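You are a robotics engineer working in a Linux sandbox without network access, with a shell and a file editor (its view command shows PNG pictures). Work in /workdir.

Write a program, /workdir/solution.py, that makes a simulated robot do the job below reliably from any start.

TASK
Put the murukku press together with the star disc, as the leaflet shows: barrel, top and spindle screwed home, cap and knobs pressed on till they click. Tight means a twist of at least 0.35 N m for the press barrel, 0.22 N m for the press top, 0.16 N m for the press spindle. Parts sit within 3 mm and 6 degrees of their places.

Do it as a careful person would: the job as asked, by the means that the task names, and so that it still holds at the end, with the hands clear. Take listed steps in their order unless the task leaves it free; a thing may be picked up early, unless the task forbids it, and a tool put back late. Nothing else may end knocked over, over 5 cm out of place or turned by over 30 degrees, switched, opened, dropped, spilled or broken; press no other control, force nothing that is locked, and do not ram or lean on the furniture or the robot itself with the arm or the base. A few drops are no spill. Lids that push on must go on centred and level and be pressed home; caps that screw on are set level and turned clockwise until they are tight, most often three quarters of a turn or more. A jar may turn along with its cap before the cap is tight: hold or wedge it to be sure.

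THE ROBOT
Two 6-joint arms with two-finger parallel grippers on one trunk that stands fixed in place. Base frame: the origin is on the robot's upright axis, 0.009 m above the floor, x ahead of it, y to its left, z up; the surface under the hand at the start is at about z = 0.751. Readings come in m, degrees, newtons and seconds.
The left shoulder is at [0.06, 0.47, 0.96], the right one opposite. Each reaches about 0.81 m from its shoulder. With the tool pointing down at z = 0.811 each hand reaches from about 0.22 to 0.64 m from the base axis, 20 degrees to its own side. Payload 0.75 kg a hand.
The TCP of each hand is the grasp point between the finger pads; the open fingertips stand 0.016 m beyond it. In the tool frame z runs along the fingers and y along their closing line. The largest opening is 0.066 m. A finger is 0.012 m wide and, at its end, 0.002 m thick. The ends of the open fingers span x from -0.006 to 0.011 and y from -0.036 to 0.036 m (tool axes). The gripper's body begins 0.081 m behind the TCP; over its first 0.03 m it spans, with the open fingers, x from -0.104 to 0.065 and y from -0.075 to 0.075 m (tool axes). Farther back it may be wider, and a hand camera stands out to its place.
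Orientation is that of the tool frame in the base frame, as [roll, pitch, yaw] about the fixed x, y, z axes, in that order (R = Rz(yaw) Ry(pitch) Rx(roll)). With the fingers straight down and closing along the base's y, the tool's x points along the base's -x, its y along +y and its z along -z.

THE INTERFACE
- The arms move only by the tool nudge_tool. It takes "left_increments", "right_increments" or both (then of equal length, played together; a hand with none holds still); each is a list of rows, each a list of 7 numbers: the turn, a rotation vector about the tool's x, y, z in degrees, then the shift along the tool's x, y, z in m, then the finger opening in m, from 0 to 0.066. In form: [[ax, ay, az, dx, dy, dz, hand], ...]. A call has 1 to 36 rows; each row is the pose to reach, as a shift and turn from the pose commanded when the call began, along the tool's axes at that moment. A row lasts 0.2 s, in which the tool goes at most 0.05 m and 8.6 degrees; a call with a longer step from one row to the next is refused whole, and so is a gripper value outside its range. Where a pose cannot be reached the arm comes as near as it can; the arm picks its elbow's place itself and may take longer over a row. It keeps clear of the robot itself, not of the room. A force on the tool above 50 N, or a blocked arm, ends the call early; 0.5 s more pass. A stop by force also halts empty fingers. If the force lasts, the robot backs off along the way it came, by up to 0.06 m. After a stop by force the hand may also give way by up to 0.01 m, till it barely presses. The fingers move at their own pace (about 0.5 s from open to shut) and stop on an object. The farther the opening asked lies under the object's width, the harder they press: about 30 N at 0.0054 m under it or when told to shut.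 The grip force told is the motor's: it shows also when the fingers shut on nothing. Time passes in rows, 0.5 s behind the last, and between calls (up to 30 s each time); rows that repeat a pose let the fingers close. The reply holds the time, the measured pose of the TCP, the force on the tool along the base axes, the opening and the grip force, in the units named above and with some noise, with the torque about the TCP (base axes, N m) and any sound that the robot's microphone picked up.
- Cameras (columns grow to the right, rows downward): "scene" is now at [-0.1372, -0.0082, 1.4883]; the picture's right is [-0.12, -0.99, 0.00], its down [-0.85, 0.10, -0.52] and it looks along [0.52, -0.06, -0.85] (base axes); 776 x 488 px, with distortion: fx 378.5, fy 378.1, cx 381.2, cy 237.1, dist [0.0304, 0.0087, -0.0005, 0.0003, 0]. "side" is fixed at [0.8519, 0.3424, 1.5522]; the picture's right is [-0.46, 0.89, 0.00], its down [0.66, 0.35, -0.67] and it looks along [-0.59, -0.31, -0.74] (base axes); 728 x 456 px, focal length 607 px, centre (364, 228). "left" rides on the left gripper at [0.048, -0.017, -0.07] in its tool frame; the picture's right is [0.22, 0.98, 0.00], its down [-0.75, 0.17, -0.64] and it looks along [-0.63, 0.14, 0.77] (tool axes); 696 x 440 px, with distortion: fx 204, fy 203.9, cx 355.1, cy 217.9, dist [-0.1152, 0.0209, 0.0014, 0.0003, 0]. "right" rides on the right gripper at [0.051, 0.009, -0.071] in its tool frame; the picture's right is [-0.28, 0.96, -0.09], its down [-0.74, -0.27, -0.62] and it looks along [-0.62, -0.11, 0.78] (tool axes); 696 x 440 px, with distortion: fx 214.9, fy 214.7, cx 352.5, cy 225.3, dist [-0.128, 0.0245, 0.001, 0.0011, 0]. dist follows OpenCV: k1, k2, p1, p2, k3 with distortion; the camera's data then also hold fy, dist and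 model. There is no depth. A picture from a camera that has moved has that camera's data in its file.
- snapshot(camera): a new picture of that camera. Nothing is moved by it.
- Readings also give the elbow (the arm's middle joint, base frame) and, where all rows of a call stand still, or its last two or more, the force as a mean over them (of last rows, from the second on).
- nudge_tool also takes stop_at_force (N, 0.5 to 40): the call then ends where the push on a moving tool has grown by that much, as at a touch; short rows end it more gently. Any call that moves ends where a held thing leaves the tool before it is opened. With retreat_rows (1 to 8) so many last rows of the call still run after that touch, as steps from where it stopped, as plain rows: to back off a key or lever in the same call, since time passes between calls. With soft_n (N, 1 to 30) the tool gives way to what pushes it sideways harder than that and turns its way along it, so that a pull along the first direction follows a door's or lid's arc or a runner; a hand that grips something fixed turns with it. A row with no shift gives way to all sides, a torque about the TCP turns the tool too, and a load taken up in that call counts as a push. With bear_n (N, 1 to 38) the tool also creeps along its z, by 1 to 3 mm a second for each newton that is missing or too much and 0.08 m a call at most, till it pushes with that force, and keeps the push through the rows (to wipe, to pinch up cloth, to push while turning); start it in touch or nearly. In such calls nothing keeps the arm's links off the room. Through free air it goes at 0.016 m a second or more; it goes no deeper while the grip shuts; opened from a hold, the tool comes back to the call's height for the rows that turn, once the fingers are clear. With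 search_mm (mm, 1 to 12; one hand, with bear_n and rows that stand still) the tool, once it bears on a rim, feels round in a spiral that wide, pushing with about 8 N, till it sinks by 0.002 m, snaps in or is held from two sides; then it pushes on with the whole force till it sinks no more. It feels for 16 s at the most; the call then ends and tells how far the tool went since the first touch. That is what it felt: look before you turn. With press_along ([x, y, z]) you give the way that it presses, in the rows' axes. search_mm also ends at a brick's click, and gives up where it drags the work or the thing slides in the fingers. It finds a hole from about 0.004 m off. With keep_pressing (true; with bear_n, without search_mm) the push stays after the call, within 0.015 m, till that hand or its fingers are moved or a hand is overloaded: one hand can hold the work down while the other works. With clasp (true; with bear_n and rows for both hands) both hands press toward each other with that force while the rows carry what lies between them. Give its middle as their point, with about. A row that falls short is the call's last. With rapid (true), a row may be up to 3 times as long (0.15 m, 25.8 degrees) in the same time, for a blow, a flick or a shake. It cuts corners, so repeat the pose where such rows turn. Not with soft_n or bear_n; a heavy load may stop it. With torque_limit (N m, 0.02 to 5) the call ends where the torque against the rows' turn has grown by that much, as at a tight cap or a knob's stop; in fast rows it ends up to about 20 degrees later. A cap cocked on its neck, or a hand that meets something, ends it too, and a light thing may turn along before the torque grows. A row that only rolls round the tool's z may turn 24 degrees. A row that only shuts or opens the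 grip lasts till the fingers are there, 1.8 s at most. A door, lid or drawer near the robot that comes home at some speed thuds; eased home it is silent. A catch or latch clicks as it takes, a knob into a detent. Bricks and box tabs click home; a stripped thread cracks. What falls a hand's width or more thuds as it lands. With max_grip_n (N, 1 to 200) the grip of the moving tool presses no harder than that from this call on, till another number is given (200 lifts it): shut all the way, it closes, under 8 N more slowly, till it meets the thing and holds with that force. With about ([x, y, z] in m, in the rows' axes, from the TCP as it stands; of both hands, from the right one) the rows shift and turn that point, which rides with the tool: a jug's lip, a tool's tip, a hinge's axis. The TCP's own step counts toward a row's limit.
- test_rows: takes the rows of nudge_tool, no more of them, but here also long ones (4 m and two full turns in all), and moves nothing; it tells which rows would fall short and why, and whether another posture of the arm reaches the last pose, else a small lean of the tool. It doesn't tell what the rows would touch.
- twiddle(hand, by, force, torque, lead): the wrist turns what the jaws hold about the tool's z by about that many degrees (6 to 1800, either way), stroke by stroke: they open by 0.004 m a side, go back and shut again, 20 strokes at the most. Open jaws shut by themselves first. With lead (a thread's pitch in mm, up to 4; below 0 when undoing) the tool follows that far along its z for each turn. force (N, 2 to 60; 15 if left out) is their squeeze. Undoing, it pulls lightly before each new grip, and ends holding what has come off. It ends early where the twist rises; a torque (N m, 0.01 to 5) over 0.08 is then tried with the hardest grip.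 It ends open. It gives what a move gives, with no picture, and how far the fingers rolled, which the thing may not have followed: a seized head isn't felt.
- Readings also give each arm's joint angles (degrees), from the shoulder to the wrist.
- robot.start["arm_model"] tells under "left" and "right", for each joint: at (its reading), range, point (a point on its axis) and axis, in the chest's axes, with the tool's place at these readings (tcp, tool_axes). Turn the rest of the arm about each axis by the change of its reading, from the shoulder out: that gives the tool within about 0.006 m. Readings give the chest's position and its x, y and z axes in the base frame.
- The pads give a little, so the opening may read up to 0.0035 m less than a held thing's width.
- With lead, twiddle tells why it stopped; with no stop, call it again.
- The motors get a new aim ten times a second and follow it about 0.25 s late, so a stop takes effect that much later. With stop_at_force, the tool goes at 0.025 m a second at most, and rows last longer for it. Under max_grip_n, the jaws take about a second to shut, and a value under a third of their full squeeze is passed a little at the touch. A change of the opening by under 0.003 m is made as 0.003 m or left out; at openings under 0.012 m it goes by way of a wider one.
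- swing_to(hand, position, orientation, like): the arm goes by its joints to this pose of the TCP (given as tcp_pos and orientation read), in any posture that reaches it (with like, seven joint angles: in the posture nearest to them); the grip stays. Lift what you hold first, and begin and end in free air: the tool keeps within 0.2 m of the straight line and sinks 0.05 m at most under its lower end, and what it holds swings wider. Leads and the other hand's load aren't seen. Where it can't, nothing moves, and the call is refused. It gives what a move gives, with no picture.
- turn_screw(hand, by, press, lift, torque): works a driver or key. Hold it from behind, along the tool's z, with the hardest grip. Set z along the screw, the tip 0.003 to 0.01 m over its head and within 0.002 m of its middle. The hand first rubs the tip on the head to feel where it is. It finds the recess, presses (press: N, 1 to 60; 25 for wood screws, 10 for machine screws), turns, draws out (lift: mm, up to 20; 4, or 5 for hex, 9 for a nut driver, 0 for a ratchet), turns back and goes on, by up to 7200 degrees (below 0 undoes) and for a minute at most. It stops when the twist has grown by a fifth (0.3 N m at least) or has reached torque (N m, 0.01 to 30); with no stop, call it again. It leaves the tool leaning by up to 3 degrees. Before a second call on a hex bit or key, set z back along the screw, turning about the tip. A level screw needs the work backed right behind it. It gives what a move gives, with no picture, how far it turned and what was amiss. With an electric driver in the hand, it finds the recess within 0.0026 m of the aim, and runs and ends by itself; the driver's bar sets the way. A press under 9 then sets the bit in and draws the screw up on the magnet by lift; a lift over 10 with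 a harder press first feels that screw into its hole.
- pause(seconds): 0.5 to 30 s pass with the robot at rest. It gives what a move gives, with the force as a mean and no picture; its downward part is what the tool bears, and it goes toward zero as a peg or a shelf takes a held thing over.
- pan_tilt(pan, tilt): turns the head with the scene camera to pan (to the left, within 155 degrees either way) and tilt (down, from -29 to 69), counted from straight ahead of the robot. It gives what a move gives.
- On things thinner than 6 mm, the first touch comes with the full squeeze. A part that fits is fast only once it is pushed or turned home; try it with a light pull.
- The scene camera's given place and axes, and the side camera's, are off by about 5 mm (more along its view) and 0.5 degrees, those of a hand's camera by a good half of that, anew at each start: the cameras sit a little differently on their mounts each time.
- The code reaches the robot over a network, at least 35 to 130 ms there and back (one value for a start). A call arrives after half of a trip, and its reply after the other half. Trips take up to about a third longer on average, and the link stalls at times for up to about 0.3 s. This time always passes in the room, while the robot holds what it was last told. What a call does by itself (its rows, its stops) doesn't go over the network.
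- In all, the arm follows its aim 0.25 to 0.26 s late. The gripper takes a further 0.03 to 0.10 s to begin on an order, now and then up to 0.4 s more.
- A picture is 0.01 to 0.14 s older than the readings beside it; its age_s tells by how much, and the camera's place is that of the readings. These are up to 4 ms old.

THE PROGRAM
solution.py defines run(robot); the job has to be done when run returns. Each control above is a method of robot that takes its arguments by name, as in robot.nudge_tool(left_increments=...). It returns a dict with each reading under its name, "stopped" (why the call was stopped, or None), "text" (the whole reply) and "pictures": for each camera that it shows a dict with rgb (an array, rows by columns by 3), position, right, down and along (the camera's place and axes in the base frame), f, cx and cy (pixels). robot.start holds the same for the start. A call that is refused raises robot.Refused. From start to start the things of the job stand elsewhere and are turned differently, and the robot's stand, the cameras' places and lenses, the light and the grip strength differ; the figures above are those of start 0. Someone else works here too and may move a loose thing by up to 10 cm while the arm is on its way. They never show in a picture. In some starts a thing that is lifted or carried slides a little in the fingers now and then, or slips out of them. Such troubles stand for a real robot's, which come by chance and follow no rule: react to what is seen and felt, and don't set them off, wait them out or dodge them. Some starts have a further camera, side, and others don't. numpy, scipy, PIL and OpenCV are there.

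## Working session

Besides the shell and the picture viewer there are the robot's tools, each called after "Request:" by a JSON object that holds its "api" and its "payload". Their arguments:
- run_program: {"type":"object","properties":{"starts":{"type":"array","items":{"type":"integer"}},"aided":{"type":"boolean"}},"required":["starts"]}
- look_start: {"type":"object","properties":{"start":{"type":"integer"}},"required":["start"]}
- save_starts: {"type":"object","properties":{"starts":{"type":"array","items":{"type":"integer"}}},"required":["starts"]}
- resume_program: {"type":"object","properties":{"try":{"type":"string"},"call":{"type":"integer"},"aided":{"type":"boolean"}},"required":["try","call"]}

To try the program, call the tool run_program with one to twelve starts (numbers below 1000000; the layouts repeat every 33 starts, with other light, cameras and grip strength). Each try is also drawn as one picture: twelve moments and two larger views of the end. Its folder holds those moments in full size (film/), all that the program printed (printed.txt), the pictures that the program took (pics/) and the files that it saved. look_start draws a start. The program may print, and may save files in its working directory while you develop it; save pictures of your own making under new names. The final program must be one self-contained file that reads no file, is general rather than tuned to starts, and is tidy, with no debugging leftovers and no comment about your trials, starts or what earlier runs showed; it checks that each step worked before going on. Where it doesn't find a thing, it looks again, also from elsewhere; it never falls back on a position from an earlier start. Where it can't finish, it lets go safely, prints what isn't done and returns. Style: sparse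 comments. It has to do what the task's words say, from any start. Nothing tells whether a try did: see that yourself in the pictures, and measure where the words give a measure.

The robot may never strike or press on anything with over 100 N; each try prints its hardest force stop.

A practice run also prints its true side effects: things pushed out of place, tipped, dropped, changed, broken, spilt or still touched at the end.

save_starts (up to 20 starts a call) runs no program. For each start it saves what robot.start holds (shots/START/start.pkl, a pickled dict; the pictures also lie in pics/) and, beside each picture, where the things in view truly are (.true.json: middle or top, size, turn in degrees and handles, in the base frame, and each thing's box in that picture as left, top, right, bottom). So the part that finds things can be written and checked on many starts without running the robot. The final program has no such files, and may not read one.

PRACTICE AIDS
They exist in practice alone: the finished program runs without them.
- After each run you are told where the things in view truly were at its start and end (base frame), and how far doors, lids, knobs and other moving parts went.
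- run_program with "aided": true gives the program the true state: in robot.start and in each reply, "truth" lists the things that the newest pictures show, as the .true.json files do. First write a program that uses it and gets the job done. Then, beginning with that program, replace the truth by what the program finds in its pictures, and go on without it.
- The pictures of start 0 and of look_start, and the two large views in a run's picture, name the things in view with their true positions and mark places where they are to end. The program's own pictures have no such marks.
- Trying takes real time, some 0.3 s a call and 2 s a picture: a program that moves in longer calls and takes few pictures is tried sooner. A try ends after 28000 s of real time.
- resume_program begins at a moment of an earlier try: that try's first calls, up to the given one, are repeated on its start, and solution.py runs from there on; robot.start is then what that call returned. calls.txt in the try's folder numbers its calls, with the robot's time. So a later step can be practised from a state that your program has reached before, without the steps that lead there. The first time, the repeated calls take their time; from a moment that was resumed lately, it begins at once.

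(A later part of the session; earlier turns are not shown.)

```bash
cd /workdir && sed -n 900,1380p tmp/final.py
```

```text
        """Goes straight in joint space, easing in and out. Tells if it was stopped."""
        line = np.linspace(self.q, goal, 41)
        steps = np.array([step_between(*pair) for pair in zip(self.tool(line[:-1]), self.tool(line[1:]))])
        rows = np.max([norm(steps[:, :3]) / 0.04, norm(steps[:, 3:]) / (7 * DEG), abs(np.diff(line.T)).max(0) / (7 * DEG)], 0)
        count = int(rows.sum()) + 4
        speed = np.minimum(np.minimum(np.arange(count), np.arange(count)[::-1]) + 1, 4)
        shares = np.interp(np.cumsum(speed) / speed.sum() * rows.sum(), np.r_[0, np.cumsum(rows)], np.linspace(0, 1, 41))
        self.bias = np.zeros((2, 6))
        stopped = self.follow(self.q + np.outer(shares, goal - self.q), 0)
        return stopped or abs(self.q - goal).max() > 10 * DEG and self.halted()

    def line_to(self, target, pace=0.01):
        start = self.at
        step = step_between(start, target)
        count = int(max(norm(step[:3]) / pace, norm(step[3:]) / (6 * DEG))) + 1
        return self.solve(np.array([nudged(start, step * k / count) for k in range(1, count + 1)]), self.q[4])

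    def track(self, path, rest):
        """Follows a path and learns from the miss at its end."""
        if self.follow(path, rest):
            raise Trouble(self.bot.reply['stopped'])
        self.bias = np.clip(self.bias + (path[-1] - self.q) * [np.full(6, 0.3), 0.2 * self.going], -0.6 * DEG, 0.6 * DEG)

    def move(self, target, pace=0.01):
        self.track(self.line_to(target, pace), 2)

    def creep(self, target, point, across=0.3 * MM, up=0.8 * MM):
        """Takes a point of the tool (given at the target) nearer, by the joints that can do it most finely.
        Tells if it is there already."""
        weigh = np.block([[np.eye(3), -skew(point - pos(target))], [np.zeros((3, 3)), np.eye(3)]])
        weigh /= np.array([across, across, up, 0.7 * DEG, 0.7 * DEG, 1.5 * DEG])[:, None]
        miss = weigh @ step_between(self.at, target)
        if max(norm(miss[:2]), abs(miss[2]), norm(miss[3:])) < 1.4:
            return True
        effect, choices = weigh @ self.jacobian(self.q), grid(*[[0, 1]] * 6)[1:]
        moves = np.linalg.pinv(effect * choices[:, None]) @ miss
        scatter = choices * (0.025 * DEG + 0.1 * abs(np.sign(moves) - self.going) * self.FRICTION)
        left = norm(moves @ effect.T - miss) ** 2 + norm(scatter * norm(effect.T)) ** 2
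        self.track([self.q + moves[np.argmin(left)]], 1)
        return False

    def settle(self, target, point, tries, **limits):
        return any(self.creep(target, point, **limits) for _ in range(tries))

    def grip(self, opening, force=200):
        self.asked = float(np.clip(opening, 0, WIDE))
        self.send([self.aim] * 2, max_grip_n=force)
        return self.opening

    def look(self):
        if not self.bot.still:
            self.bot.call('pause', seconds=0.5)
        picture = self.bot.call('snapshot', camera=self.name)['pictures'][self.name]
        view = View(picture, self, self.q, self.opening)
        view.mask_fingers((self.other.at, self.other.opening))
        return view


class Bot:
    def __init__(self, robot):
        self.robot, self.reply, self.still, self.heard = robot, robot.start, True, ''
        self.arms = [Arm(self, 'left'), Arm(self, 'right')]

    def call(self, control, **arguments):
        try:
            reply = getattr(self.robot, control)(**arguments)
        except self.robot.Refused as refusal:
            raise Trouble(str(refusal)) from refusal
        self.heard += str(reply.get('heard', ''))
        if 'left_joint angles' in reply:
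            self.reply, self.still = reply, control != 'swing_to'
            for arm in self.arms:
                arm.q = arm.joints(reply)
        return reply

    def look(self):
        return View(self.call('snapshot', camera='scene')['pictures']['scene'])


# ---------------------------------------------------------------- room to move

CLUTTER = 0.12
STEPS = ['disc', 'barrel', 'piston', 'top', 'spindle', 'handle', 'cap', 'knob', 'knob']


class Bench:
    """The table and what stands on it."""

    def __init__(self, bot):
        self.bot = bot
        self.level, self.scale, self.card, self.front, self.station = ROUGH_TABLE, 1.0, None, None, None
        self.press, self.placed, self.loose, self.boards = [], [], [], []
        self.unseen, self.lost, self.snags, self.doubts = CLUTTER, False, [], []

    @property
    def solids(self):
        return self.press + self.placed + self.loose

    @property
    def wanted(self):
        """The parts that are still to be fitted, in their order."""
        return list((Counter(STEPS) - Counter(thing.kind for thing in self.press)).elements())

    @property
    def middle(self):
        """A frame amid the work, square to the leaflet."""
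        return pose([*pos(self.card)[:2], self.level], about(2, heading_of(-axis_of(self.card)))) @ pose([-0.085, -0.12, 0])

    def part(self, kind):
        return next(thing for thing in self.press if thing.kind == kind)

    def ground(self, points, inset=0):
        """The height of the table or the board under each point."""
        raised = np.any([board.distance(points * [1, 1, 0] + board.middle * Z) < -inset for board in self.boards], 0)
        return self.level + 8 * MM * self.scale * raised

    def distance(self, points, skip=()):
        """The press's loose parts, the boards' rims and the stand's legs may be brushed, so these count as less solid."""
        on_card = (points - pos(self.card)) @ rot(self.card)
        card = np.max([abs(on_card[..., 0]) - CARD_WIDTH / 2, on_card[..., 2],
                       points[..., 2] - self.level - CARD_HEIGHT * np.cos(CARD_LEAN) - 0.012], 0)
        trunk = np.maximum(points[..., 0] - 0.19, points[..., 2] - 0.845)
        least = np.min([points[..., 2] - self.level - self.unseen, card - 2 * MM, trunk], 0)
        hull = [Slab(t.at, [130, 130, 225]) if self.unseen else Thing('legs', t.at, t.scale) for t in self.press[:1]]
        for thing in self.solids + self.boards + hull:
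            if thing not in skip:
                near = ((points - thing.middle) ** 2).sum(-1) < (thing.extent + 0.05) ** 2
                gap = thing.distance(points[near])
                if thing in self.loose and thing.kind in STEPS:
                    gap = np.maximum(gap, 1.7 * MM + 0.15 * gap)
                elif thing in self.boards:
                    gap = np.clip(0.6 * MM, gap, thing.distance(points[near], 5 * MM))
                elif thing in hull and not self.unseen:
                    gap = np.maximum(gap, 1.7 * MM)
                least[near] = np.minimum(least[near], gap)
        return least

    def astray(self, points):
        """How far points lie outside the part of the table whose things are known."""
        known = [t.skin() for t in self.solids] + [apply(b.at, grid([-1, 1], [-1, 1], [0]) * b.half) for b in self.boards]
        hull = ConvexHull(np.vstack(known + [grid([-0.3, 0.25], [-0.6, 0.6], [0])])[:, :2]).equations
        return (points[..., :2] @ hull[:, :2].T + hull[:, 2]).max(-1)

    def gaps(self, arm, q, opening, load=None, skip=()):
        """The distances of the hand's, the forearm's and a load's points from everything else."""
        points, radii = arm.balls(q, opening, load)
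        least = self.distance(points, skip)
        others, sizes = arm.other.balls(np.vstack([arm.other.q, *arm.other.plans]), WIDE)
        for size in (0, 0.017, 0.03, 0.05):
            tree = cKDTree(others[:, abs(sizes - size) < 0.004].reshape(-1, 3))
            least = np.minimum(least, tree.query(points, distance_upper_bound=0.13)[0] - size - 0.008)
        low = points[..., 2] - radii < self.level + CLUTTER + 0.01
        least -= radii
        if low.any() and not self.unseen:
            # Other things stand behind the leaflet and far to the sides; nearer by, they are merely possible.
            size = np.broadcast_to(radii, low.shape)[low]
            known = 0.04 - self.astray(points[low]) - size
            before_card = (pos(self.card) - points[low]) @ rot(self.middle)[:, 0] - 0.01 - size
            least[low] = np.minimum(least[low], np.clip(np.minimum(before_card, 3 * MM), known, known + 0.08))
        return least

    def cost(self, arm, tools, opening, rises, thing=None, skip=(), wrist=None):
        """How awkward it is to come straight down to each tool pose at a thing; infinite where that can't be done."""
        wrist, total = arm.solve(tools, wrist)[:, 4], np.zeros(len(tools))
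        for rise in rises:
            slack = arm.slack(arm.solve(shifted(tools, rise * Z), wrist))
            total = np.maximum(total, np.where(slack < 0, np.inf, 1.5 * np.exp(-abs(slack) / (8 * DEG))))
        for rise in rises:
            left = np.isfinite(total)
            q = arm.solve(shifted(tools[left], rise * Z), wrist[left])
            gaps = self.gaps(arm, q, opening, skip=(thing, *skip))
            if thing:
                points, radii = arm.balls(q, opening)
                gaps = np.minimum(gaps, 2 * (thing.distance(points) - radii))
            crowding = 0.05 * np.exp(-abs(gaps) / (4 * MM)) + np.exp(-abs(gaps) / (0.6 * MM))
            total[left] += np.where(gaps.min(1) < 0.5 * MM, np.inf, crowding.sum(1))
        return total

    def route(self, arm, goal, load=None):
        """How much the best way to the goal lacks of a safe distance from everything, and its joint waypoints."""
        ends = np.array([arm.q, goal])
        room, tips = self.gaps(arm, ends, arm.opening, load).min(1), pos(arm.tool(ends))

        def spare(a, b):
            path = a + (b - a) * np.sin(np.linspace(0, np.pi / 2, int(abs(b - a).max() / (2 * DEG)) + 12))[:, None] ** 2
            wanted = (room + 0.2 * norm(pos(arm.tool(path))[:, None] - tips)).min(1) - MM
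            return min((self.gaps(arm, path, arm.opening, load).min(1) - np.minimum(wanted, 0.022)).min(), 0)

        def exits(q):
            t, found = arm.tool(q), [(0, 0, q)]
            inward = unit((arm.shoulder - pos(t)) * [1, 1, 0])
            steps = [rise * Z for rise in (0.06, 0.13, 0.22, 0.3)]
            steps += [far * way + rise * Z for way in (-axis_of(t), arm.side * Y, -X, inward)
                      for far, rise in ((0.07, 0.01), (0.14, 0.03), (0.1, 0.12))]
            for step in steps:
                vias = arm.solve(shifted(t, step + np.linspace(0, 0.2, 11)[:, None] * inward), q[4])
                for via in vias[vias[:, 2] > arm.crook + 16 * DEG][:1]:
                    via = via if arm.slack(via) > 0 and abs(via - q).max() < 1.5 else np.r_[via[:3], q[3:]]
                    found.append((norm(step), spare(q, via), via))
            return found

        best, way = spare(*ends), []
        if best < 0:
            for first, last in sorted(product(*map(exits, ends)), key=lambda pair: pair[0][0] + pair[1][0]):
                if min(first[1], last[1]) > best + 0.5 * MM:
                    least = min(first[1], last[1], spare(first[2], last[2]))
                    if least > best:
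                        best, way = least, [via for far, _, via in (first, last) if far]
        return -best, way + [goal]

    def go(self, arm, goal, load=None, leeway=0.018):
        """A stop on the way need not be a touch: at long reach, friction may pass for a force."""
        for allowed in (leeway, 0.03, 0.03):
            arm.anchor()
            lack, way = self.route(arm, goal, load)
            if lack > allowed:
                raise Trouble('there is no free way for the arm')
            if not (any(arm.travel(via) for via in way) or arm.swing(goal)):
                return
            if load and not arm.holding:
                raise Trouble('it slipped out of the fingers')
        raise Trouble('the arm is stopped on its way')

    def park(self, arm):
        arm.plans = []
        if abs(arm.q - arm.parked).max() > 5 * DEG:
            self.go(arm, arm.parked, leeway=0.03)


# ---------------------------------------------------------------- looking round

def look_for_card(bot):
    for pan, tilt in ((0, 47), (15, 40), (-15, 40), (0, 55)):
        bot.call('pan_tilt', pan=pan, tilt=tilt)
        bot.call('pause', seconds=0.5)
        view = bot.look()
        card, contrast = find_card(view)
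        if contrast > 12:
            return view, card
    raise Trouble('the leaflet is not to be seen')


def steepness(eye, points):
    """The weight of a view for mapping these points from above."""
    return np.clip(unit(eye - points)[..., 2] - 0.62, 0, 1)


def viewpoints(bench, arm, spots, count, heights, marks=None):
    """Varied postures from which the hand's camera covers these spots of the table, and shows the marks."""
    chance, tries = np.random.default_rng(), 90 * count
    p = chance.choice(spots, tries) + chance.uniform([-0.06, -0.06, heights[0]], [0.06, 0.06, heights[1]], (tries, 3))
    yaw, lean, roll = chance.uniform([-100, -38, -28], [100, 28, 28], (tries, 3)).T * DEG
    q = arm.solve(pose(p, about(2, heading_of(p - arm.shoulder)) @ about(1, -lean) @ about(0, roll) @ about(2, yaw) @ DOWN), 1)
    q = q[arm.slack(q) > 3 * DEG]
    q = q[bench.gaps(arm, q, WIDE).min(1) > 0.025]
    tools = arm.tool(q)
    cover = arm.eye.shows(apply(inverse(tools), spots)) * steepness(pos(tools @ arm.eye.pose)[:, None], spots)
    bonus = 1 if marks is None else 0.3 + np.sqrt(arm.eye.shows(apply(inverse(tools), marks)).mean(1))
    chosen = []
    for lot in np.array_split(np.arange(len(q)), count)[:len(q)]:
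        gain = bonus * (cover / (0.15 + cover[chosen].sum(0)) ** 1.5).sum(1)
        chosen.append(lot[gain[lot].argmax()])
    return q[sorted(chosen, key=lambda k: -arm.side * q[k, 0])]


def sweep(bench, arm, postures):
    views = []
    for q in postures:
        bench.go(arm, q)
        views.append(arm.look())
    bench.park(arm)
    return views


def look_round(bench, count):
    views = []
    marks = apply(bench.card, grid(np.linspace(-0.18, 0.18, 6), np.linspace(0.03, 0.27, 4), [0]))
    for arm in bench.bot.arms:
        spots = apply(bench.middle, grid(np.arange(-0.13, 0.22, 0.03), arm.side * np.arange(-0.04, 0.5, 0.03), [0]))
        spots = spots[(spots - pos(bench.card)) @ axis_of(bench.card) > -0.03 if arm.side > 0 else slice(None)]
        views += sweep(bench, arm, viewpoints(bench, arm, spots, count, (0.16, 0.22), marks))
    return views


# ---------------------------------------------------------------- finding things

# Spans of redness and yellowness.
BRASS, GREY = [(0.08, 0.2), (0.45, 1.3)], [(-0.08, -0.12), (0.06, 0.05)]
WOOD, PALE_WOOD = [(0.28, -0.05), (0.47, 0.3)], [(0.08, 0.21), (0.18, 0.4)]
# Each loose thing's colour and the tilts at which it can rest, with the plainest to see first.
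LOOKS = {'disc': (BRASS, [0]), 'top': (BRASS, [0, 133, 90, 180]), 'piston': (GREY, [0, 100, 180]),
         'barrel': (BRASS, [0, 92, 180, 84, 100]), 'holder': (None, [0]), 'bottle cap': (None, [0, 90]),
         'handle': (GREY, [0, 90, 133]), 'cap': (GREY, [0, 90, 180]), 'peg': (PALE_WOOD, [0]), 'knob': (WOOD, [0, 88, 180]),
         'spindle': (GREY, [0, 76, 84, 96])}


def resting(kind, scale, tilts=None, step=None):
    """The thing in each way that it can lie, with its middle over the origin."""
    for tilt in tilts or LOOKS[kind][1]:
        thing = Thing(kind, pose(r=about(0, tilt * DEG)), scale)
        flat = shifted(thing.at, -thing.middle * [1, 1, 0] - thing.skin()[:, 2].min() * Z)
        period = 2 * np.pi if tilt % 180 else np.pi if kind == 'handle' else 0.01
        for yaw in np.arange(0, period, step or min(6 * MM / thing.extent, 0.3)):
            yield thing.moved(pose(r=about(2, yaw)) @ flat)


def stencil(thing, count=40):
    """Points, channels and weights that tell the thing from above; edges of each direction count alike."""
    points, tangents = thing.edges(np.array([0.001, 0, 0.6]), 2 * MM)
    angle = 2 * heading_of(tangents)
    rarity = np.cumsum(1 / np.exp(1.5 * np.cos(angle - angle[:, None])).sum(1))
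    edge = np.searchsorted(rarity, np.arange(0.5, count) / count * rarity[-1])
    speckled = thing.kind == 'spindle' and thing.tilt > 0.5
    body = apply(thing.at, grid([-4 * MM, 0, 4 * MM], [0], np.linspace(0.05, 0.95, 12 * speckled) * thing.height))
    return (np.vstack([points[edge], points[edge], body]), np.repeat([0, 1, 2], [count, count, len(body)]),
            np.r_[np.cos(angle[edge]), -np.sin(angle[edge]), np.ones(len(body))] / count)


class Relief:
    """The edges on which several views agree, in level layers over the table."""
    CELL = np.array([1.5, 1.5, 3]) * MM

    def __init__(self, views, corner, size):
        self.corner = corner
        nx, ny, layers = (np.array(size) / self.CELL / [8, 8, 1]).astype(int)
        self.grain = np.zeros((layers, 3, 8 * nx, 8 * ny), np.float32)
        for k, layer in enumerate(self.grain):
            nodes = grid(8 * np.arange(-1, nx + 1) + 3.5, 8 * np.arange(-1, ny + 1) + 3.5, [k]) * self.CELL
            nodes = apply(corner, nodes).reshape(nx + 2, ny + 2, 3)
            total = np.full(layer.shape[1:], 0.15, np.float32)
            for view in views:
                steep = steepness(pos(view.pose), nodes)
                used = np.flatnonzero(steep.any(0))
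                if len(used) > 3:
                    pixels, weight = (cv2.resize(np.float32(m[:, used]), None, fx=8, fy=8)[8:-8, 8:-8]
                                      for m in (view.project(nodes), steep))
                    weight *= cv2.remap(view.free, pixels, None, cv2.INTER_NEAREST)
                    tone = tone_of(cv2.remap(view.rgb, pixels, None, cv2.INTER_LINEAR))
                    span = slice(8 * used[0], 8 * used[-2])
                    layer[..., span] += weight * grain_of(tone, 0.03)
                    total[:, span] += weight
            layer /= total

    def cells(self, points):
        return apply(inverse(self.corner), points) / self.CELL

    def erase(self, points):
        """Drops the edges over and under a body that is known."""
        outline = cv2.convexHull(np.int32(self.cells(points).round()[:, [1, 0]].copy()))
        keep = np.ones(self.grain.shape[2:], np.uint8)
        self.grain *= cv2.erode(cv2.fillConvexPoly(keep, outline, 0), np.ones((3, 3)))

    def line_strength(self, frames):
        """How clear an edge runs along each frame's y."""
        cells = self.cells(apply(frames, grid([0], np.arange(-0.4, 0.4, 0.01), [0])))
        return -sample(self.grain[round(cells[0, 0, 2]), 0], cells[..., [1, 0]]).mean(1)

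    def boards(self, foot):
        """The clearest board on each side of the stand's foot."""
        _, split, k = self.cells(foot + 8 * MM * Z).round().astype(int)
        best = {}
        for yaw in np.arange(-25, 25.1, 1) * DEG:
            pairs = []
            for heading, sides in ((yaw, np.arange(162, 199, 3)), (yaw + 90 * DEG, np.arange(202, 244, 3))):
                across, along = about(2, heading)[:2, :2].T
                line = cv2.line(np.zeros((101, 101), np.float32), *np.int32(50.5 + np.outer([50, -50], along[::-1])), 1)
                edge = np.sin(2 * heading) * self.grain[k, 1] - np.cos(2 * heading) * self.grain[k, 0]
                edge = np.minimum(cv2.filter2D(edge, -1, line / line.sum()), 0.35)
                steps = np.outer(sides * MM / 2 / self.CELL[0], across).round().astype(int)
                pairs.append((sides, np.array([np.roll(edge, d, (0, 1)) + np.roll(edge, -d, (0, 1)) for d in steps])))
            total = sum(strength.max(0) for _, strength in pairs)
            for side in (1, -1):
                aside = side * (np.arange(total.shape[1]) - split) * self.CELL[1]
                _, score, _, (j, i) = cv2.minMaxLoc(total * ((aside > 0.16) & (aside < 0.3)))
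                if side not in best or score > best[side][0]:
                    at = self.corner @ pose(self.CELL * [i, j, 0] + (foot - pos(self.corner)) * Z, about(2, yaw))
                    best[side] = score, Slab(at, [sides[strength[:, i, j].argmax()] for sides, strength in pairs] + [8])
        return [board for _, board in best.values()]

    def candidates(self, shapes, levels, count):
        """The scores and places where one of these shapes, set on one of these levels, fits best."""
        shape, found = self.grain.shape[2:], []
        for thing in shapes:
            points, channels, weights = stencil(thing)
            for level in levels:
                lift = (level - pos(self.corner)[2]) * Z
                score = np.zeros(shape, np.float32)
                for (*cell, k), channel, weight in zip(((points + lift) / self.CELL).round().astype(int), channels, weights):
                    into, source = (tuple(slice(max(s * d, 0), n + min(s * d, 0)) for d, n in zip(cell, shape)) for s in (-1, 1))
                    cv2.scaleAdd(self.grain[min(k, len(self.grain) - 1), channel][source], weight, score[into], score[into])
                for _ in range(count):
                    _, best, _, (j, i) = cv2.minMaxLoc(score)
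                    cv2.circle(score, (j, i), 8, 0, -1)
                    found.append((best, thing.moved(self.corner @ shifted(thing.at, self.CELL * [i, j, 0] + lift))))
        chosen = []
        for best, thing in sorted(found, key=lambda pair: -pair[0]):
            near = [t for _, t in chosen if norm(thing.middle - t.middle) < thing.extent]
            same = any(norm(thing.middle - t.middle) < 0.012 and axis_of(thing.at) @ axis_of(t.at) > 0.7 for t in near)
            if len(near) < 4 and not same:
                chosen.append((best, thing))
            if len(chosen) == count:
                break
        return chosen


def nearest_views(views, point, count=8):
    return sorted((v for v in views if v.shows(point)), key=lambda v: v.scale_at(point))[:count]


def tones_at(points, view):
    return np.log(sample(view.rgb, view.project(points[view.shows(points)])) + 20.0)


def balance_white(views, chain, card):
    paper = apply(card, grid(np.linspace(-0.19, 0.19, 16), np.linspace(0.02, 0.27, 12), [0]))
    tones = np.vstack([tones_at(paper, v) for v in views if v.chain is chain])
    tones = tones[tones.max(1) < np.log(270)]
    chain.white = np.median(tones - tones[:, 1:2], 0)


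def miscolour(thing, views):
    """How far the thing's colour, against the leaflet's white, lies from what it should be."""
    span = LOOKS[thing.kind][0]
    points = thing.middle + 0.6 * (thing.skin() - thing.middle)
    hue = np.median(-np.diff(np.vstack([tones_at(points, v) - v.chain.white for v in views] + [0 * X])), 0)
    return norm(hue - np.clip(hue, *span)) if span else 0


def starriness(disc, views):
    """The star disc has a hole in its middle and nothing round it; the others have holes or a slot farther out."""
    spots = grid(*[np.arange(-12, 12.1, 0.6) * MM] * 2, [2.5 * MM])
    radius, points = norm(spots[:, :2]) / MM, apply(disc.at, spots * disc.scale)
    tones = [tones_at(points, v) for v in views if v.shows(points).all()] or [0 * points]
    marks = norm(np.median([t - np.median(t, 0) for t in tones], 0))
    return marks[radius < 4].mean() / (np.percentile(marks[(radius > 8.5) & (radius < 12)], 98) + 0.01)


def find_fixtures(bench, relief, views):
    """The stand, which at first gives the table's height and the parts' size, the boards and the table's front edge."""
    new = not bench.press
    sizes = [Thing('stand', pose(), scale) for scale in np.unique(bench.scale + new * np.arange(-0.12, 0.14, 0.02))]
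    score, stand = relief.candidates(sizes, np.unique(bench.level + new * np.arange(-18, 22, 3) * MM), 1)[0]
    if score < 0.2:
        raise Trouble('the stand is not to be seen')
    stand = stand.fitted(nearest_views(views, stand.middle, 12), np.array([3, 3, 3 * new]) * MM, growth=0.02 * new)
    bench.level, bench.scale, bench.station, bench.lost = pos(stand.at)[2], stand.scale, stand.middle, False
    bench.press = [t.moved(shifted(t.at, stand.middle - bench.press[0].middle)) for t in bench.press] or [stand]
    near = nearest_views(views, bench.press[-1].middle)
    turns = [[t.moved(turned(t.at, r, stand.middle)) for t in bench.press] for r in about(2, np.arange(0, 360, 2.5) * DEG)]
    bench.press = max(turns, key=lambda press: sum(t.agreement(near) for t in press if t.kind in ('handle', 'knob')))
    x, yaw = grid(np.arange(-0.185, -0.08, MM), np.arange(-6, 6, 0.2) * DEG).T
    fronts = bench.middle @ pose(x[:, None] * X, about(2, yaw))
    bench.front = fronts[relief.line_strength(fronts).argmax()]
    bench.boards = relief.boards(pos(stand.at))


def rated(bench, relief, views, kind, count, leaning):
    """Where things of a kind may lie, or lean on something, and the merit of each, the likeliest first."""
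    heights, found = [0, 8, 17] if kind == 'disc' else [0, 8, 14] if kind in ('cap', 'knob') else [0, 8], []
    shapes = [thing for size in ([0.93, 1, 1.07] if kind == 'disc' else [1]) for thing in resting(kind, size * bench.scale)]
    for score, thing in relief.candidates(shapes, bench.level + np.array(heights) * MM * bench.scale, count):
        near = nearest_views(views, thing.middle)
        tilts = [0, 9 * DEG] if kind != 'handle' and np.sin(thing.tilt) < 0.1 else [5 * DEG]
        fits = [thing.fitted(near, 3 * MM, tilt, others=bench.solids, growth=0.03 * (kind == 'disc')) for tilt in tilts]
        for start in (thing, None, thing, None) * leaning:
            fits += scan([start or fits[-1]], near[:6], 3 * MM, 11 * DEG, bench.solids)[1]
        scores = [fit.agreement(near, bench.solids) - 0.08 * (k > 0) for k, fit in enumerate(fits)]
        thing, resting_tilt = fits[np.argmax(scores)], thing.tilt
        skin = thing.skin()
        gap = np.minimum(bench.distance(skin, bench.loose), skin[:, 2] - bench.ground(skin, 3.5 * MM)).min()
        afloat = max(gap - (11 if kind == 'disc' else 4) * MM, -gap - 4 * MM)
        unsteady = max(abs(thing.tilt - resting_tilt) - (45 if leaning else 15) * DEG, 0)
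        merit = max(scores) + 0.6 * score - 1.5 * miscolour(thing, near) - unsteady
        found.append((merit - np.clip(afloat / (30 * MM), 0, 0.15), thing))
    return sorted(found, key=lambda pair: -pair[0] + 0.06 * sum(
        g.thing.kind == kind and norm(g.thing.middle - pair[1].middle) < 0.02 for g in bench.snags))


def find_loose(bench, relief, views, lenient=False):
    """What is not on the press yet, wherever and however it lies, the clearest first. Tells if all its parts were found."""
    wanted = bench.wanted
```

```bash
cd /workdir && sed -n 1380,1830p tmp/final.py
```

```text
    wanted = bench.wanted
    missing = wanted + ['disc', 'disc', 'holder', 'bottle cap'] + ['peg'] * ('disc' not in wanted)
    relief.erase(apply(bench.card, grid([-0.21, 0.21], [0, 0.5], [0])))
    relief.erase(apply(bench.front, grid([-0.2, -0.02], [-0.7, 0.7], [0])))
    stand, bench.loose = bench.press[0], []
    relief.erase(Thing('top', stand.at, 1.2 * stand.scale).skin())
    for extra, leaning, kind in [*product((0.22, 0), [False], LOOKS), *product([-0.1 * lenient], [True], wanted)]:
        if kind not in missing:
            continue
        enough = extra + {'disc': 0.58, 'cap': 0.55, 'barrel': 0.36, 'spindle': 0.48}.get(kind, 0.41)
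        for merit, thing in rated(bench, relief, views, kind, 6 + 4 * missing.count(kind), leaning):
            if all(norm(thing.middle - t.middle) > 0.016 and t.distance(thing.skin()).min() > -4 * MM for t in bench.loose):
                if kind not in missing or merit < enough:
                    break
                missing.remove(kind)
                bench.loose.append(thing)
                relief.erase(thing.skin())
    stars = {t: starriness(t, nearest_views(views, t.middle)) for t in bench.loose if t.kind == 'disc'}
    for disc in stars:
        if 'disc' not in wanted or stars[disc] < max(1, *stars.values()):
            disc.kind = 'spare disc'
    return sum(t.kind in wanted for t in bench.loose) == len(wanted)


def relief_of(bench, views):
    return Relief(views, bench.middle @ pose([-0.19, -0.58, -0.021]), (0.42, 1.1, 0.129))


def search(bench):
    """Looks the table over anew."""
    for lenient in (False, True):
        bench.loose, bench.unseen = [], CLUTTER
        views = look_round(bench, 12)
        bench.unseen, relief = 0, relief_of(bench, views)
        if bench.lost:
            find_fixtures(bench, relief, views)
        if find_loose(bench, relief, views, lenient):
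            return


def survey(bench):
    """Learns how the arms truly stand and where everything is."""
    arms = bench.bot.arms
    for arm in arms:
        arm.swing(arm.parked)
    head, bench.card = look_for_card(bench.bot)
    views = []
    for count in (14, 8):
        views += look_round(bench, count)
        print_marks, _, fits = calibrate([head] + views, arms, bench.card)
        if all(sum(v.chain is arm and n > 15 for v, n in zip(views, fits[1:])) > 7 for arm in arms):
            break
    bench.card, bench.unseen = card_through(print_marks, bench.card), 0
    for arm in arms:
        balance_white(views, arm, bench.card)
    relief = relief_of(bench, views)
    find_fixtures(bench, relief, views)
    if not find_loose(bench, relief, views):
        search(bench)


# ---------------------------------------------------------------- picking up and setting down

PAD = np.array([3, 0, 16]) * MM
LEANS = np.arange(-170, 181, 10) * DEG
# Where a part is gripped: height and width there, how far the fingertips reach past that point (mm), a penalty, how
# far that point lies off the part's axis, and how far the closing line is rolled toward that axis.
Hold = namedtuple('Hold', 'height width bite penalty x roll', defaults=[0, 0, 0])
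HOLDS = {'disc': [Hold(1.2, 47.5, 3.5), Hold(1.2, 47.5, -3, 6)],
         'barrel': [Hold(48, 50, 9), Hold(62, 50, 7, 1), Hold(28, 50, 7, 1)],
         'piston': [Hold(65, 20, 6), Hold(46, 14, 4, 3), Hold(4.5, 42.4, 3, 3)],
         'top': [Hold(27, 26, 4), Hold(8, 57.6, 5, 2)],
         'spindle': [Hold(55, 22, 4), Hold(36, 10.8, 3, 2)],
         'handle': [Hold(7.5, 21.8, 3), Hold(8.5, 21.8, 2, 1), Hold(4, 21.8, 3, 2)],
         'cap': [Hold(7, 17.6, 3), Hold(7, 17.6, 1.5, 1), Hold(3.5, 17.6, 2, 2)],
         'knob': [Hold(20.5, 22.8, 5), Hold(20.5, 22.8, 2.5, 1)]}
# These only serve to take a part to a better place.
MAKESHIFT_HOLDS = {'spindle': [Hold(24, 10.8, 3, 2), Hold(13, 10.8, 3, 3), Hold(68, 10.5, 3, 3)],
                   'handle': [hold for end in (1, -1) for hold in (
                       Hold(18, 6.8, 3, 3, end * PIN), Hold(4.3, 13.6, 2, 3, end * 22),
                       Hold(4.3, 9.5, 4, 4, end * 28, end * 70 * DEG))],
                   'cap': [Hold(5.9, 11.8, 2, 3, roll=90 * DEG)],
                   'knob': [Hold(15.4, 30.8, 3, 2, roll=90 * DEG), Hold(4, 17.3, 3, 3)]}
BEST_LEAN = {'disc': 5 * DEG, 'piston': 10 * DEG, 'top': 25 * DEG, 'handle': 20 * DEG, 'cap': 25 * DEG}
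Grasp = namedtuple('Grasp', 'cost thing arm hold tool opening', defaults=[np.inf] + 5 * [None])


def grasps(thing, hold, leans, spins):
    """Tool poses (leans, spins) at a part. The lean is between the fingers and the part's axis."""
    r = about(2, spins) @ about(0, hold.roll) @ about(1, -np.asarray(leans, float))[:, None] @ DOWN
    return thing.at @ pose((hold.x * X + hold.height * Z) * MM * thing.scale - r @ (PAD - hold.bite * MM * Z), r)


def opening_for(thing, hold, spare):
    return min((hold.width * thing.scale + spare) * MM, WIDE)


def grasp_costs(bench, arm, tools, opening, rises, **options):
    roll = tools[..., 2, 1]
    sane = (axis_of(tools)[..., 2] < 0.2) & (abs(roll) < 0.55)
    costs = np.full(sane.shape, np.inf)
    costs[sane] = bench.cost(arm, tools[sane], opening, rises, **options) + 8 * roll[sane] ** 2
    return costs


def plan_grasp(bench, thing, onward, skip=(), more_holds=()):
    """The best grasp; onward(arm, hold) tells for each lean what it costs to go on with it."""
    best = Grasp()
    for hold in (*HOLDS[thing.kind], *more_holds):
        across_bar = thing.kind == 'handle' and abs(hold.x) < PIN
        tools = grasps(thing, hold, LEANS, np.arange(0, 360, 180 if across_bar else 15) * DEG)
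        tried = sum(5 * np.exp(-(((tools - g.tool) * [1.6, 1.6, 1.6, 60]) ** 2).sum((2, 3))) for g in bench.snags)
        for arm in bench.bot.arms:
            for spare, penalty in ((14, 0), (9, 0.5), (5, 1.5)):
                rest = onward(arm, hold) + hold.penalty + penalty
                some = rest < best.cost
                if some.any():
                    opening = opening_for(thing, hold, spare)
                    costs = grasp_costs(bench, arm, tools[some], opening, (0, 0.012, 0.028, 0.045), thing=thing, skip=skip)
                    costs += (rest[:, None] + tried)[some]
                    if costs.min() < best.cost:
                        best = Grasp(costs.min(), thing, arm, hold, tools[some].reshape(-1, 4, 4)[costs.argmin()], opening)
    return best


def likeliest(guesses, views, shift, tilt, others):
    """The guess that the views bear out best once it is fitted, and how well; the first, unturned, wins a near tie."""
    scores, fits = zip(*(scan([guess], views, shift, tilt * (k > 0), others) for k, guess in enumerate(guesses[:1] + guesses)))
    best = np.argmax(scores * np.interp(np.arange(len(fits)), [0, 1, 2], [1.09, 1.04, 1]))
    return fits[best][0], scores[best]


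def crossing(thing, views, others):
    """A held thing too small to show its distance and tilt: where the second view sees it on the first's line of sight."""
    sight, steps = unit(thing.middle - pos(views[0].pose)), grid(*[np.arange(-5, 5.1, 0.25)] * 2)
    for view, way in zip(views, (np.cross(sight, Y), sight)):
        shifts = steps @ [way, 0.6 * Y] * MM
        scores = thing.agreement([view], others, [pose(shifts)], 1.2) - 0.012 * norm(steps) ** 2
        fit = thing.moved(shifted(thing.at, shifts[scores.argmax()])).fitted(views[:1], 0.7 * MM, others=others, growth=0.04)
        thing = thing.moved(shifted(thing.at, fit.middle - thing.middle))
    return thing, thing.agreement(views, others)


def back_off(bench, grasp, snagged):
    """Leaves the part where it is. A grasp that has snagged is shunned from then on."""
    grasp.arm.grip(grasp.opening)
    grasp.arm.move(shifted(grasp.tool, 0.045 * Z))
    bench.snags += [grasp] * int(snagged)
    return False


def pick_up(bench, grasp):
    """Tells if the part was lifted; if it lay otherwise than was thought, another grasp is needed."""
    cost, thing, arm, hold, tool, opening = grasp
    bench.park(arm.other)
    arm.grip(opening + 0.01)
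    above = arm.solve(shifted(tool, 0.045 * Z), arm.solve(tool)[4])
    if bench.route(arm, above)[0] > 0.008 + 0.002 * len(bench.snags):
        bench.snags.append(grasp)
        return False
    bench.go(arm, above)
    others, views, seen = [t for t in bench.solids if t is not thing], [], thing
    tilt = 0 if thing.kind != 'handle' and np.sin(thing.tilt) < 0.02 else np.array([1.5, 1.5, 5]) * DEG
    for rise in (0.022, 0.005):
        views.append(arm.look())
        guesses = [seen] + [seen.flipped()] * (thing.kind in ('barrel', 'spindle', 'knob'))
        seen, score = likeliest(guesses, views, np.array([4, 4, 0.3]) * MM, tilt, others)
        target, gone = seen.at @ inverse(thing.at) @ tool, score < (0.16 if bench.snags else 0.27)
        bench.loose = [t for t in bench.loose if t in others] + [seen] * (not gone)
        if (gone or norm(seen.middle - thing.middle) > 4 * MM or axis_of(seen.at) @ axis_of(thing.at) < 0.98
                or bench.cost(arm, target[None], opening, (0, 0.012), seen)[0] > 1.5 * cost + 1.5):
            return back_off(bench, grasp, gone)
        arm.asked = opening
        arm.move(shifted(target, rise * Z))
    if hold.bite < 0:
        # A flat part is taken with the fingertips on the ground.
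        target = shifted(target, (hold.bite - 2.5) * MM * Z)
    for _ in range(5):
        if arm.creep(target, pos(target), 0.7 * MM, 0.7 * MM) or arm.force[2] > 14:
            break
    if norm(pos(arm.at) - pos(target)) > 4.5 * MM:
        return back_off(bench, grasp, True)
    held = seen.moved(inverse(arm.at) @ seen.at)
    gripped = held.point(hold.height, hold.x)
    axis = axis_of(held.at)
    squared = turn(np.cross(axis, np.cos(hold.roll) * unit(axis * (X + Z)) + abs(np.sin(hold.roll)) * unit(axis * Y)))
    held = held.moved(shifted(turned(held.at, squared, gripped), -gripped * Y))
    if hold.bite < 0:
        arm.send([arm.relaxed() + arm.bending(arm.q, np.r_[-5 * Z, 0, 0, 0])] * 2)
        arm.grip(0, 12)
    misfit = arm.grip(0) - opening_for(thing, hold, -1)
    if abs(misfit) > 3 * MM:
        return back_off(bench, grasp, True)
    bench.loose.remove(seen)
    arm.load, arm.hold = held, hold
    arm.move(shifted(target, 0.045 * Z), 0.007)
    if not arm.holding:
        raise Trouble('it slipped out of the fingers')
    return True


def place_for(bench, arm, at, rises, arc=0):
    """The tool pose that puts the load at this pose, turned about its own axis as suits the arm best."""
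    tools = at @ pose(r=about(2, np.arange(0, 360, 7.5) * DEG)) @ inverse(arm.load.at)
    costs = with_arc(grasp_costs(bench, arm, tools, opening_for(arm.load, arm.hold, 8), rises), arc // 7.5)
    if not np.isfinite(costs.min()):
        raise Trouble('it is held so that it cannot be put in place')
    return tools[costs.argmin()]


def with_arc(costs, steps):
    """Costs over a full turn of spins, raised where the hand can't go on clockwise for so many steps."""
    return costs + sum(np.minimum(np.roll(costs, k + 1, -1), 4) for k in range(int(steps))) / max(steps, 1)


def free_spots(bench, thing, margin=8 * MM):
    """Level places where the thing has room, the best first."""
    spots = apply(bench.front, grid(np.arange(0.045, 0.27, 0.015), np.arange(-0.42, 0.42, 0.015), [0]))
    rim = spots[:, None] + (thing.extent + 4 * MM) * about(2, np.arange(12) * 30 * DEG)[..., 0]
    spots[:, 2] = bench.ground(spots)
    spots = spots[np.ptp(bench.ground(rim), axis=1) == 0]
    room = np.min([norm((spots - t.middle)[:, :2]) - norm((t.skin() - t.middle)[:, :2]).max()
                   for t in bench.solids if t is not thing]
                  + [(spots - pos(bench.card)) @ axis_of(bench.card), 0.02 - bench.astray(spots),
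                     (spots - pos(bench.front)) @ rot(bench.front)[:, 0]], 0) - thing.extent
    merit = np.minimum(room, 0.035) - 0.06 * norm(spots - pos(bench.press[0].at))
    chosen = []
    for k in np.argsort(-merit):
        if room[k] > margin and all(norm(spots[k] - spot) > 0.07 for spot in chosen):
            chosen.append(spots[k])
    return chosen


def ways_to_rest(thing, spot):
    tilts = [84] if thing.kind == 'spindle' else LOOKS[thing.kind][1][:2]
    return [t.moved(shifted(t.at, spot)) for t in resting(thing.kind, thing.scale, tilts, 45 * DEG)]


def draw_back(arm, opening, step=0.024 * Z):
    arm.grip(opening)
    arm.load = None
    path = arm.line_to(shifted(arm.at, step), 0.006)
    arm.follow(path, 1)
    arm.swing(path[-1])


def set_down(bench, arm, rest):
    tool = place_for(bench, arm, shifted(rest.at, MM * Z), (0, 0.02, 0.04))
    bench.park(arm.other)
    bench.go(arm, arm.solve(shifted(tool, 0.04 * Z), arm.solve(tool)[4]), arm.load)
    for rise in np.linspace(33, -2, 6) * MM:
        if arm.force[2] < 14:
            arm.move(shifted(tool, rise * Z), 0.002)
    if arm.holding and norm(pos(arm.at) - pos(tool)) < 9 * MM:
        bench.loose.append(arm.load.moved(shifted(tool, -MM * Z) @ arm.load.at))
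    draw_back(arm, arm.opening + 0.009, 0.04 * Z)


def put_aside(bench, arm):
    """Sets the load down wherever that can be done, if need be close to other things or from a little way up."""
    for lift, margin in product(np.array([0, 4, 9, 25]) * MM, (8 * MM, -arm.load.extent / 2)):
        for spot in free_spots(bench, arm.load, margin):
            for rest in ways_to_rest(arm.load, spot + lift * Z):
                if bench.distance(rest.skin() + 6 * MM * Z).min() > 4 * MM:
                    try:
                        place_for(bench, arm, shifted(rest.at, MM * Z), (0, 0.02, 0.04))
                    except Trouble:
                        continue
                    return set_down(bench, arm, rest)
    raise Trouble('there is no room to set it down')


def plan_shift(bench, thing, onward):
    """A grasp and a place to rest the thing, from where it can be taken as it has to be, or else shifted once more."""
    best, spins = (np.inf, None, None), np.arange(0, 360, 15) * DEG
    for spot in free_spots(bench, thing)[:10]:
        for rest in ways_to_rest(thing, spot):
            @cache
            def lowering(arm, hold, rest=rest):
                return grasp_costs(bench, arm, grasps(rest, hold, LEANS, spins), opening_for(thing, hold, 9),
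                                   (0, 0.02, 0.045), skip=[thing]).min(1)

            first = plan_grasp(bench, thing, lowering, more_holds=MAKESHIFT_HOLDS.get(thing.kind, ()))
            if first.cost < best[0]:
                total = first.cost + min(plan_grasp(bench, rest, onward, [thing]).cost, 60 + 10 * axis_of(rest.at)[0])
                if total < best[0]:
                    best = total, first, rest
        if best[0] < 12:
            break
    return best


# ---------------------------------------------------------------- postures at the press

STRIDE = 7.5


def watch(bench, arm, point, dip=22 * DEG):
    """Takes the hand's camera to a clear view of the point, across the other camera's. Tells if there is one."""
    heading, slope, roll, aside, far = grid(np.arange(0, 360, 15) * DEG, dip + np.array([-12, 0, 12, 26]) * DEG,
                                            np.arange(-180, 180, 30) * DEG, np.array([15, 35, 55]) * DEG,
                                            [0.13, 0.155, 0.185, 0.23]).T
    sight = about(2, heading) @ about(1, slope)
    r = sight @ about(0, roll) @ about(1, 90 * DEG + aside)
    eyes = point - far[:, None] * sight[..., 0]
    tools = pose(eyes - r @ pos(arm.eye.pose), r)
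    q = arm.solve(tools)
    other_sight = point - pos(arm.other.at @ arm.other.eye.pose)
    alike = np.cos(heading - heading_of(other_sight)) ** 2
    if arm.other.load and arm.other.load.kind == 'cap':
        # From the side, a finger would hide it.
        alike = (sight[..., 0] @ unit(other_sight)) ** 2 + 3 * (sight[..., 0] @ rot(arm.other.at)[:, 1]) ** 2
    marks = np.array([point] + [apply(t.at, t.height * Z) for t in bench.placed[-1:]])[:, None] + grid(*[[-0.022, 0, 0.022]] * 3)
    shown = arm.eye.shows(apply(inverse(tools), marks.reshape(-1, 3))).mean(1)
    cost = 25 * far + 2 * abs(slope - dip) + 3 * alike - 5 * shown + 0.15 * norm(q - arm.q)
    usable = np.flatnonzero(arm.slack(q) > 2 * DEG)
    balls, radii = arm.other.balls(arm.other.q[None], WIDE)
    arm.grip(WIDE)
    for some in np.array_split(usable[np.argsort(cost[usable])], len(usable) // 150 + 1):
        for k in some[bench.gaps(arm, q[some], WIDE).min(1) > 0.014]:
            line = np.linspace(point, eyes[k], 20)[4:]
            in_sight = (norm(line[:, None] - balls[0]) > radii).all() and bench.distance(line, bench.press).min() > 0
            if in_sight and bench.route(arm, q[k])[0] < 2 * MM:
                bench.go(arm, q[k])
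                return True
    return False


def sight_press(bench, views, others):
    """Finds the press anew. Returns the views, each moved so that it agrees with the press's upper parts."""
    group = [thing for thing in bench.press if thing.kind not in ('disc', 'piston', 'cap', 'knob')][-3:]
    turning = 3 * DEG * Z * (group[-1].kind == 'handle')
    fits = [fit_together(group, views, np.array([3, 3, 0]) * MM, turning, (2, 2, 1), others)]
    scores = [group_agreement(fits[0], views, others)]
    for spread, enough in ((3, 0.42), (7, 0.3), (14, 0.25)):
        if max(scores) < enough:
            fits.append(scan(group, views, spread * MM * (X + Y), turning * spread / 2, others)[1])
            scores.append(group_agreement(fits[-1], views, others) - 1.5 * norm(fits[-1][-1].middle - group[-1].middle))
    found, bench.lost = fits[np.argmax(scores)], max(scores) < 0.13
    if bench.lost:
        raise Trouble('the press is not where it was')
    bench.press = [t.moved(found[-1].at @ inverse(group[-1].at) @ t.at) for t in bench.press]
    shifts = [fit_together(found[-2:], [v], MM, 0, (1.5, 1, 1), others)[-1].middle - found[-1].middle for v in views]
    return [view.relative(pose(shift)) for view, shift in zip(views, shifts)]


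def plan_strokes(bench, part, ledge, opening):
    """The arm that can turn the part best with its fingertips just over a ledge, and the tool poses of its clockwise
    stroke, from the part's foot."""
    best = (-np.inf,)
    for arm in bench.bot.arms:
        for lean in np.arange(0, 61, 6) * DEG:
            tools = grasps(part.moved(pose(pos(part.at))), Hold(ledge, 0, 3), [lean], -np.arange(0, 360, STRIDE) * DEG)[0]
            tools = shifted(tools, (part.point(ledge + 3.5)[2] - apply(tools[0], FINGER[0])[:, 2].min()) * Z)
            q, costs = arm.solve(tools, 1), bench.cost(arm, tools, opening, (0, 0.012), wrist=1)
            good = np.isfinite(costs) & (arm.slack(q) > 3 * DEG) & (abs(q - np.roll(q, 1, 0)).max(1) < 24 * DEG)
            runs, count = ndimage.label(np.tile(good, 2))
            if count:
                run = np.flatnonzero(runs == np.bincount(runs)[1:].argmax() + 1) % len(good)
                merit = 3 * min(len(run) * STRIDE, 60) + len(run) * STRIDE - 1.5 * lean / DEG
                if merit > best[0] and len(run) > 4:
                    best = merit, arm, shifted(tools[run], -pos(part.at))
    if len(best) == 1:
        raise Trouble('no hand can turn it')
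    return best[1:]


def plan_entry(bench, arm, tools, opening, far):
    """The one of these tool poses at which the fingers get round the part most easily, and the step out from there."""
    slants = np.array([0, -25, 25, -50, 50])[:, None] * DEG
    steps = far * (np.cos(slants[..., None]) * Z + np.sin(slants[..., None]) * np.cross(rot(tools)[..., 1], Z))
    costs = [sum(bench.cost(arm, shifted(tools, share * step), opening, [0], wrist=1) for share in (0.3, 0.6, 1)) for step in steps]
    slant, k = divmod(np.argmin(costs + abs(slants) + 0.01 * np.arange(len(tools))), len(tools))
    return k, steps[slant, k]


def plan_touch(bench, paths):
    """An arm and the tool poses, all turned alike, that lead its shut fingertips along one of these paths."""
    lean, yaw = grid(np.arange(0, 51, 10), np.arange(-90, 91, 30)).T * DEG
    best = (np.inf,)
    for arm in bench.bot.arms:
        for path in paths:
            r = about(2, heading_of(path[0] - arm.shoulder)) @ about(1, -lean) @ about(2, yaw) @ DOWN
            tools = pose(path[:, None] - r @ PAD, r)
            costs = 4 * lean + abs(yaw) + np.max([bench.cost(arm, t, 0, (0.004, 0.025)) for t in tools[::9]], 0)
            if costs.min() < best[0]:
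                best = costs.min(), arm, tools[:, costs.argmin()]
    if len(best) == 1:
        raise Trouble('no fingertip can reach it')
    return best[1:]


def plan_pinch(bench, point):
    """An arm and a level tool pose with one fingertip over this point and the other under it."""
    heading, roll = grid(np.arange(0, 360, 10), [-90, 90]).T * DEG
    r = about(2, heading) @ about(1, 90 * DEG) @ about(2, roll)
    tools = pose(point - r @ (PAD - 1.5 * MM * Z), r)
    costs = np.array([sum(bench.cost(arm, tools @ pose(-back * Z), WIDE, [0], wrist=arm.solve(tools)[:, 4])
                          for back in (0, 0.015, 0.035)) for arm in bench.bot.arms])
    if not np.isfinite(costs.min()):
        raise Trouble('no hand can squeeze it on')
    side, k = np.unravel_index(costs.argmin(), costs.shape)
    return bench.bot.arms[side], tools[k]


def come_to(bench, arm, tool, opening, step=0.02 * Z, wrist=None):
    """Takes the hand to a step short of the tool pose, with the other hand out of the way."""
    bench.park(arm.other)
    arm.grip(opening)
    bench.go(arm, arm.solve(shifted(tool, step), arm.solve(tool, wrist)[4]))


def free_hands(bench):
    """Lifts the hands off whatever they touch, sets a load down and parks them."""
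    for arm in sorted(bench.bot.arms, key=lambda arm: arm.asked == 0):
        if arm.load and arm.holding:
            path = arm.line_to(shifted(arm.at, (0.015 + arm.load.height) * Z), 0.006)
            near = bench.gaps(arm, path, arm.opening, arm.load).min(1) < 0.018
            arm.follow(path[:np.cumprod(near & (path[:, 2] > arm.crook + 16 * DEG)).sum() + 1])
            arm.anchor()
            bench.park(arm.other)
            put_aside(bench, arm)
        else:
            near = bench.gaps(arm, arm.q[None], arm.opening, arm.load).min() < 0.012
            way = Z if abs(arm.at[2, 1]) < 0.9 else -axis_of(arm.at)
            draw_back(arm, arm.opening + 0.01 * arm.holding, 0.04 * near * way)
    for arm in sorted(bench.bot.arms, key=lambda arm: -bench.distance(pos(arm.at)[None])[0]):
        bench.park(arm)


# ---------------------------------------------------------------- fitting a part

# The part that each goes on, and the heights on it (mm) where its foot enters, is let go and ends.
Seat = namedtuple('Seat', 'under entry rest home')
SEATS = {'disc': Seat('stand', 76, 82, 64.6), 'barrel': Seat('stand', 76, 72.8, 66.3), 'piston': Seat('barrel', 75, 25, 0),
         'top': Seat('barrel', 75, 69.2, 63.3), 'spindle': Seat('top', 34.3, 29.6, 9.9),
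         'handle': Seat('spindle', 81, 70.6, 61), 'cap': Seat('spindle', 81, 75.3, 74.8), 'knob': Seat('handle', 24, 14.5, 8.5)}
# A thread's pitch, the height over which the part is gripped and its width there (mm), the twist when tight (N m), and
# how hard and in what steps the hand bears down (N): the fingertips find a ledge on all but the spindle.
Thread = namedtuple('Thread', 'pitch ledge width tight push ramp')
THREADS = {'barrel': Thread(2, 17, 50, 0.35, 34, 4.2), 'top': Thread(2, 16, 26, 0.22, 34, 4.2),
           'spindle': Thread(4.9, 49.5, 22, 0.16, 12, 0.65)}


class Fitting:
    """One part's way from the table to its place on the press."""

    def __init__(self, bench, kind):
        self.bench, self.bot, self.kind, self.seat = bench, bench.bot, kind, SEATS[kind]
        self.arm, self.part, self.twist, self.x, self.misses, self.rounds = None, None, 0, 0, 0, 0
        self.arc, self.dip = 75 * (kind == 'spindle'), (58 if kind == 'disc' else 22) * DEG
```

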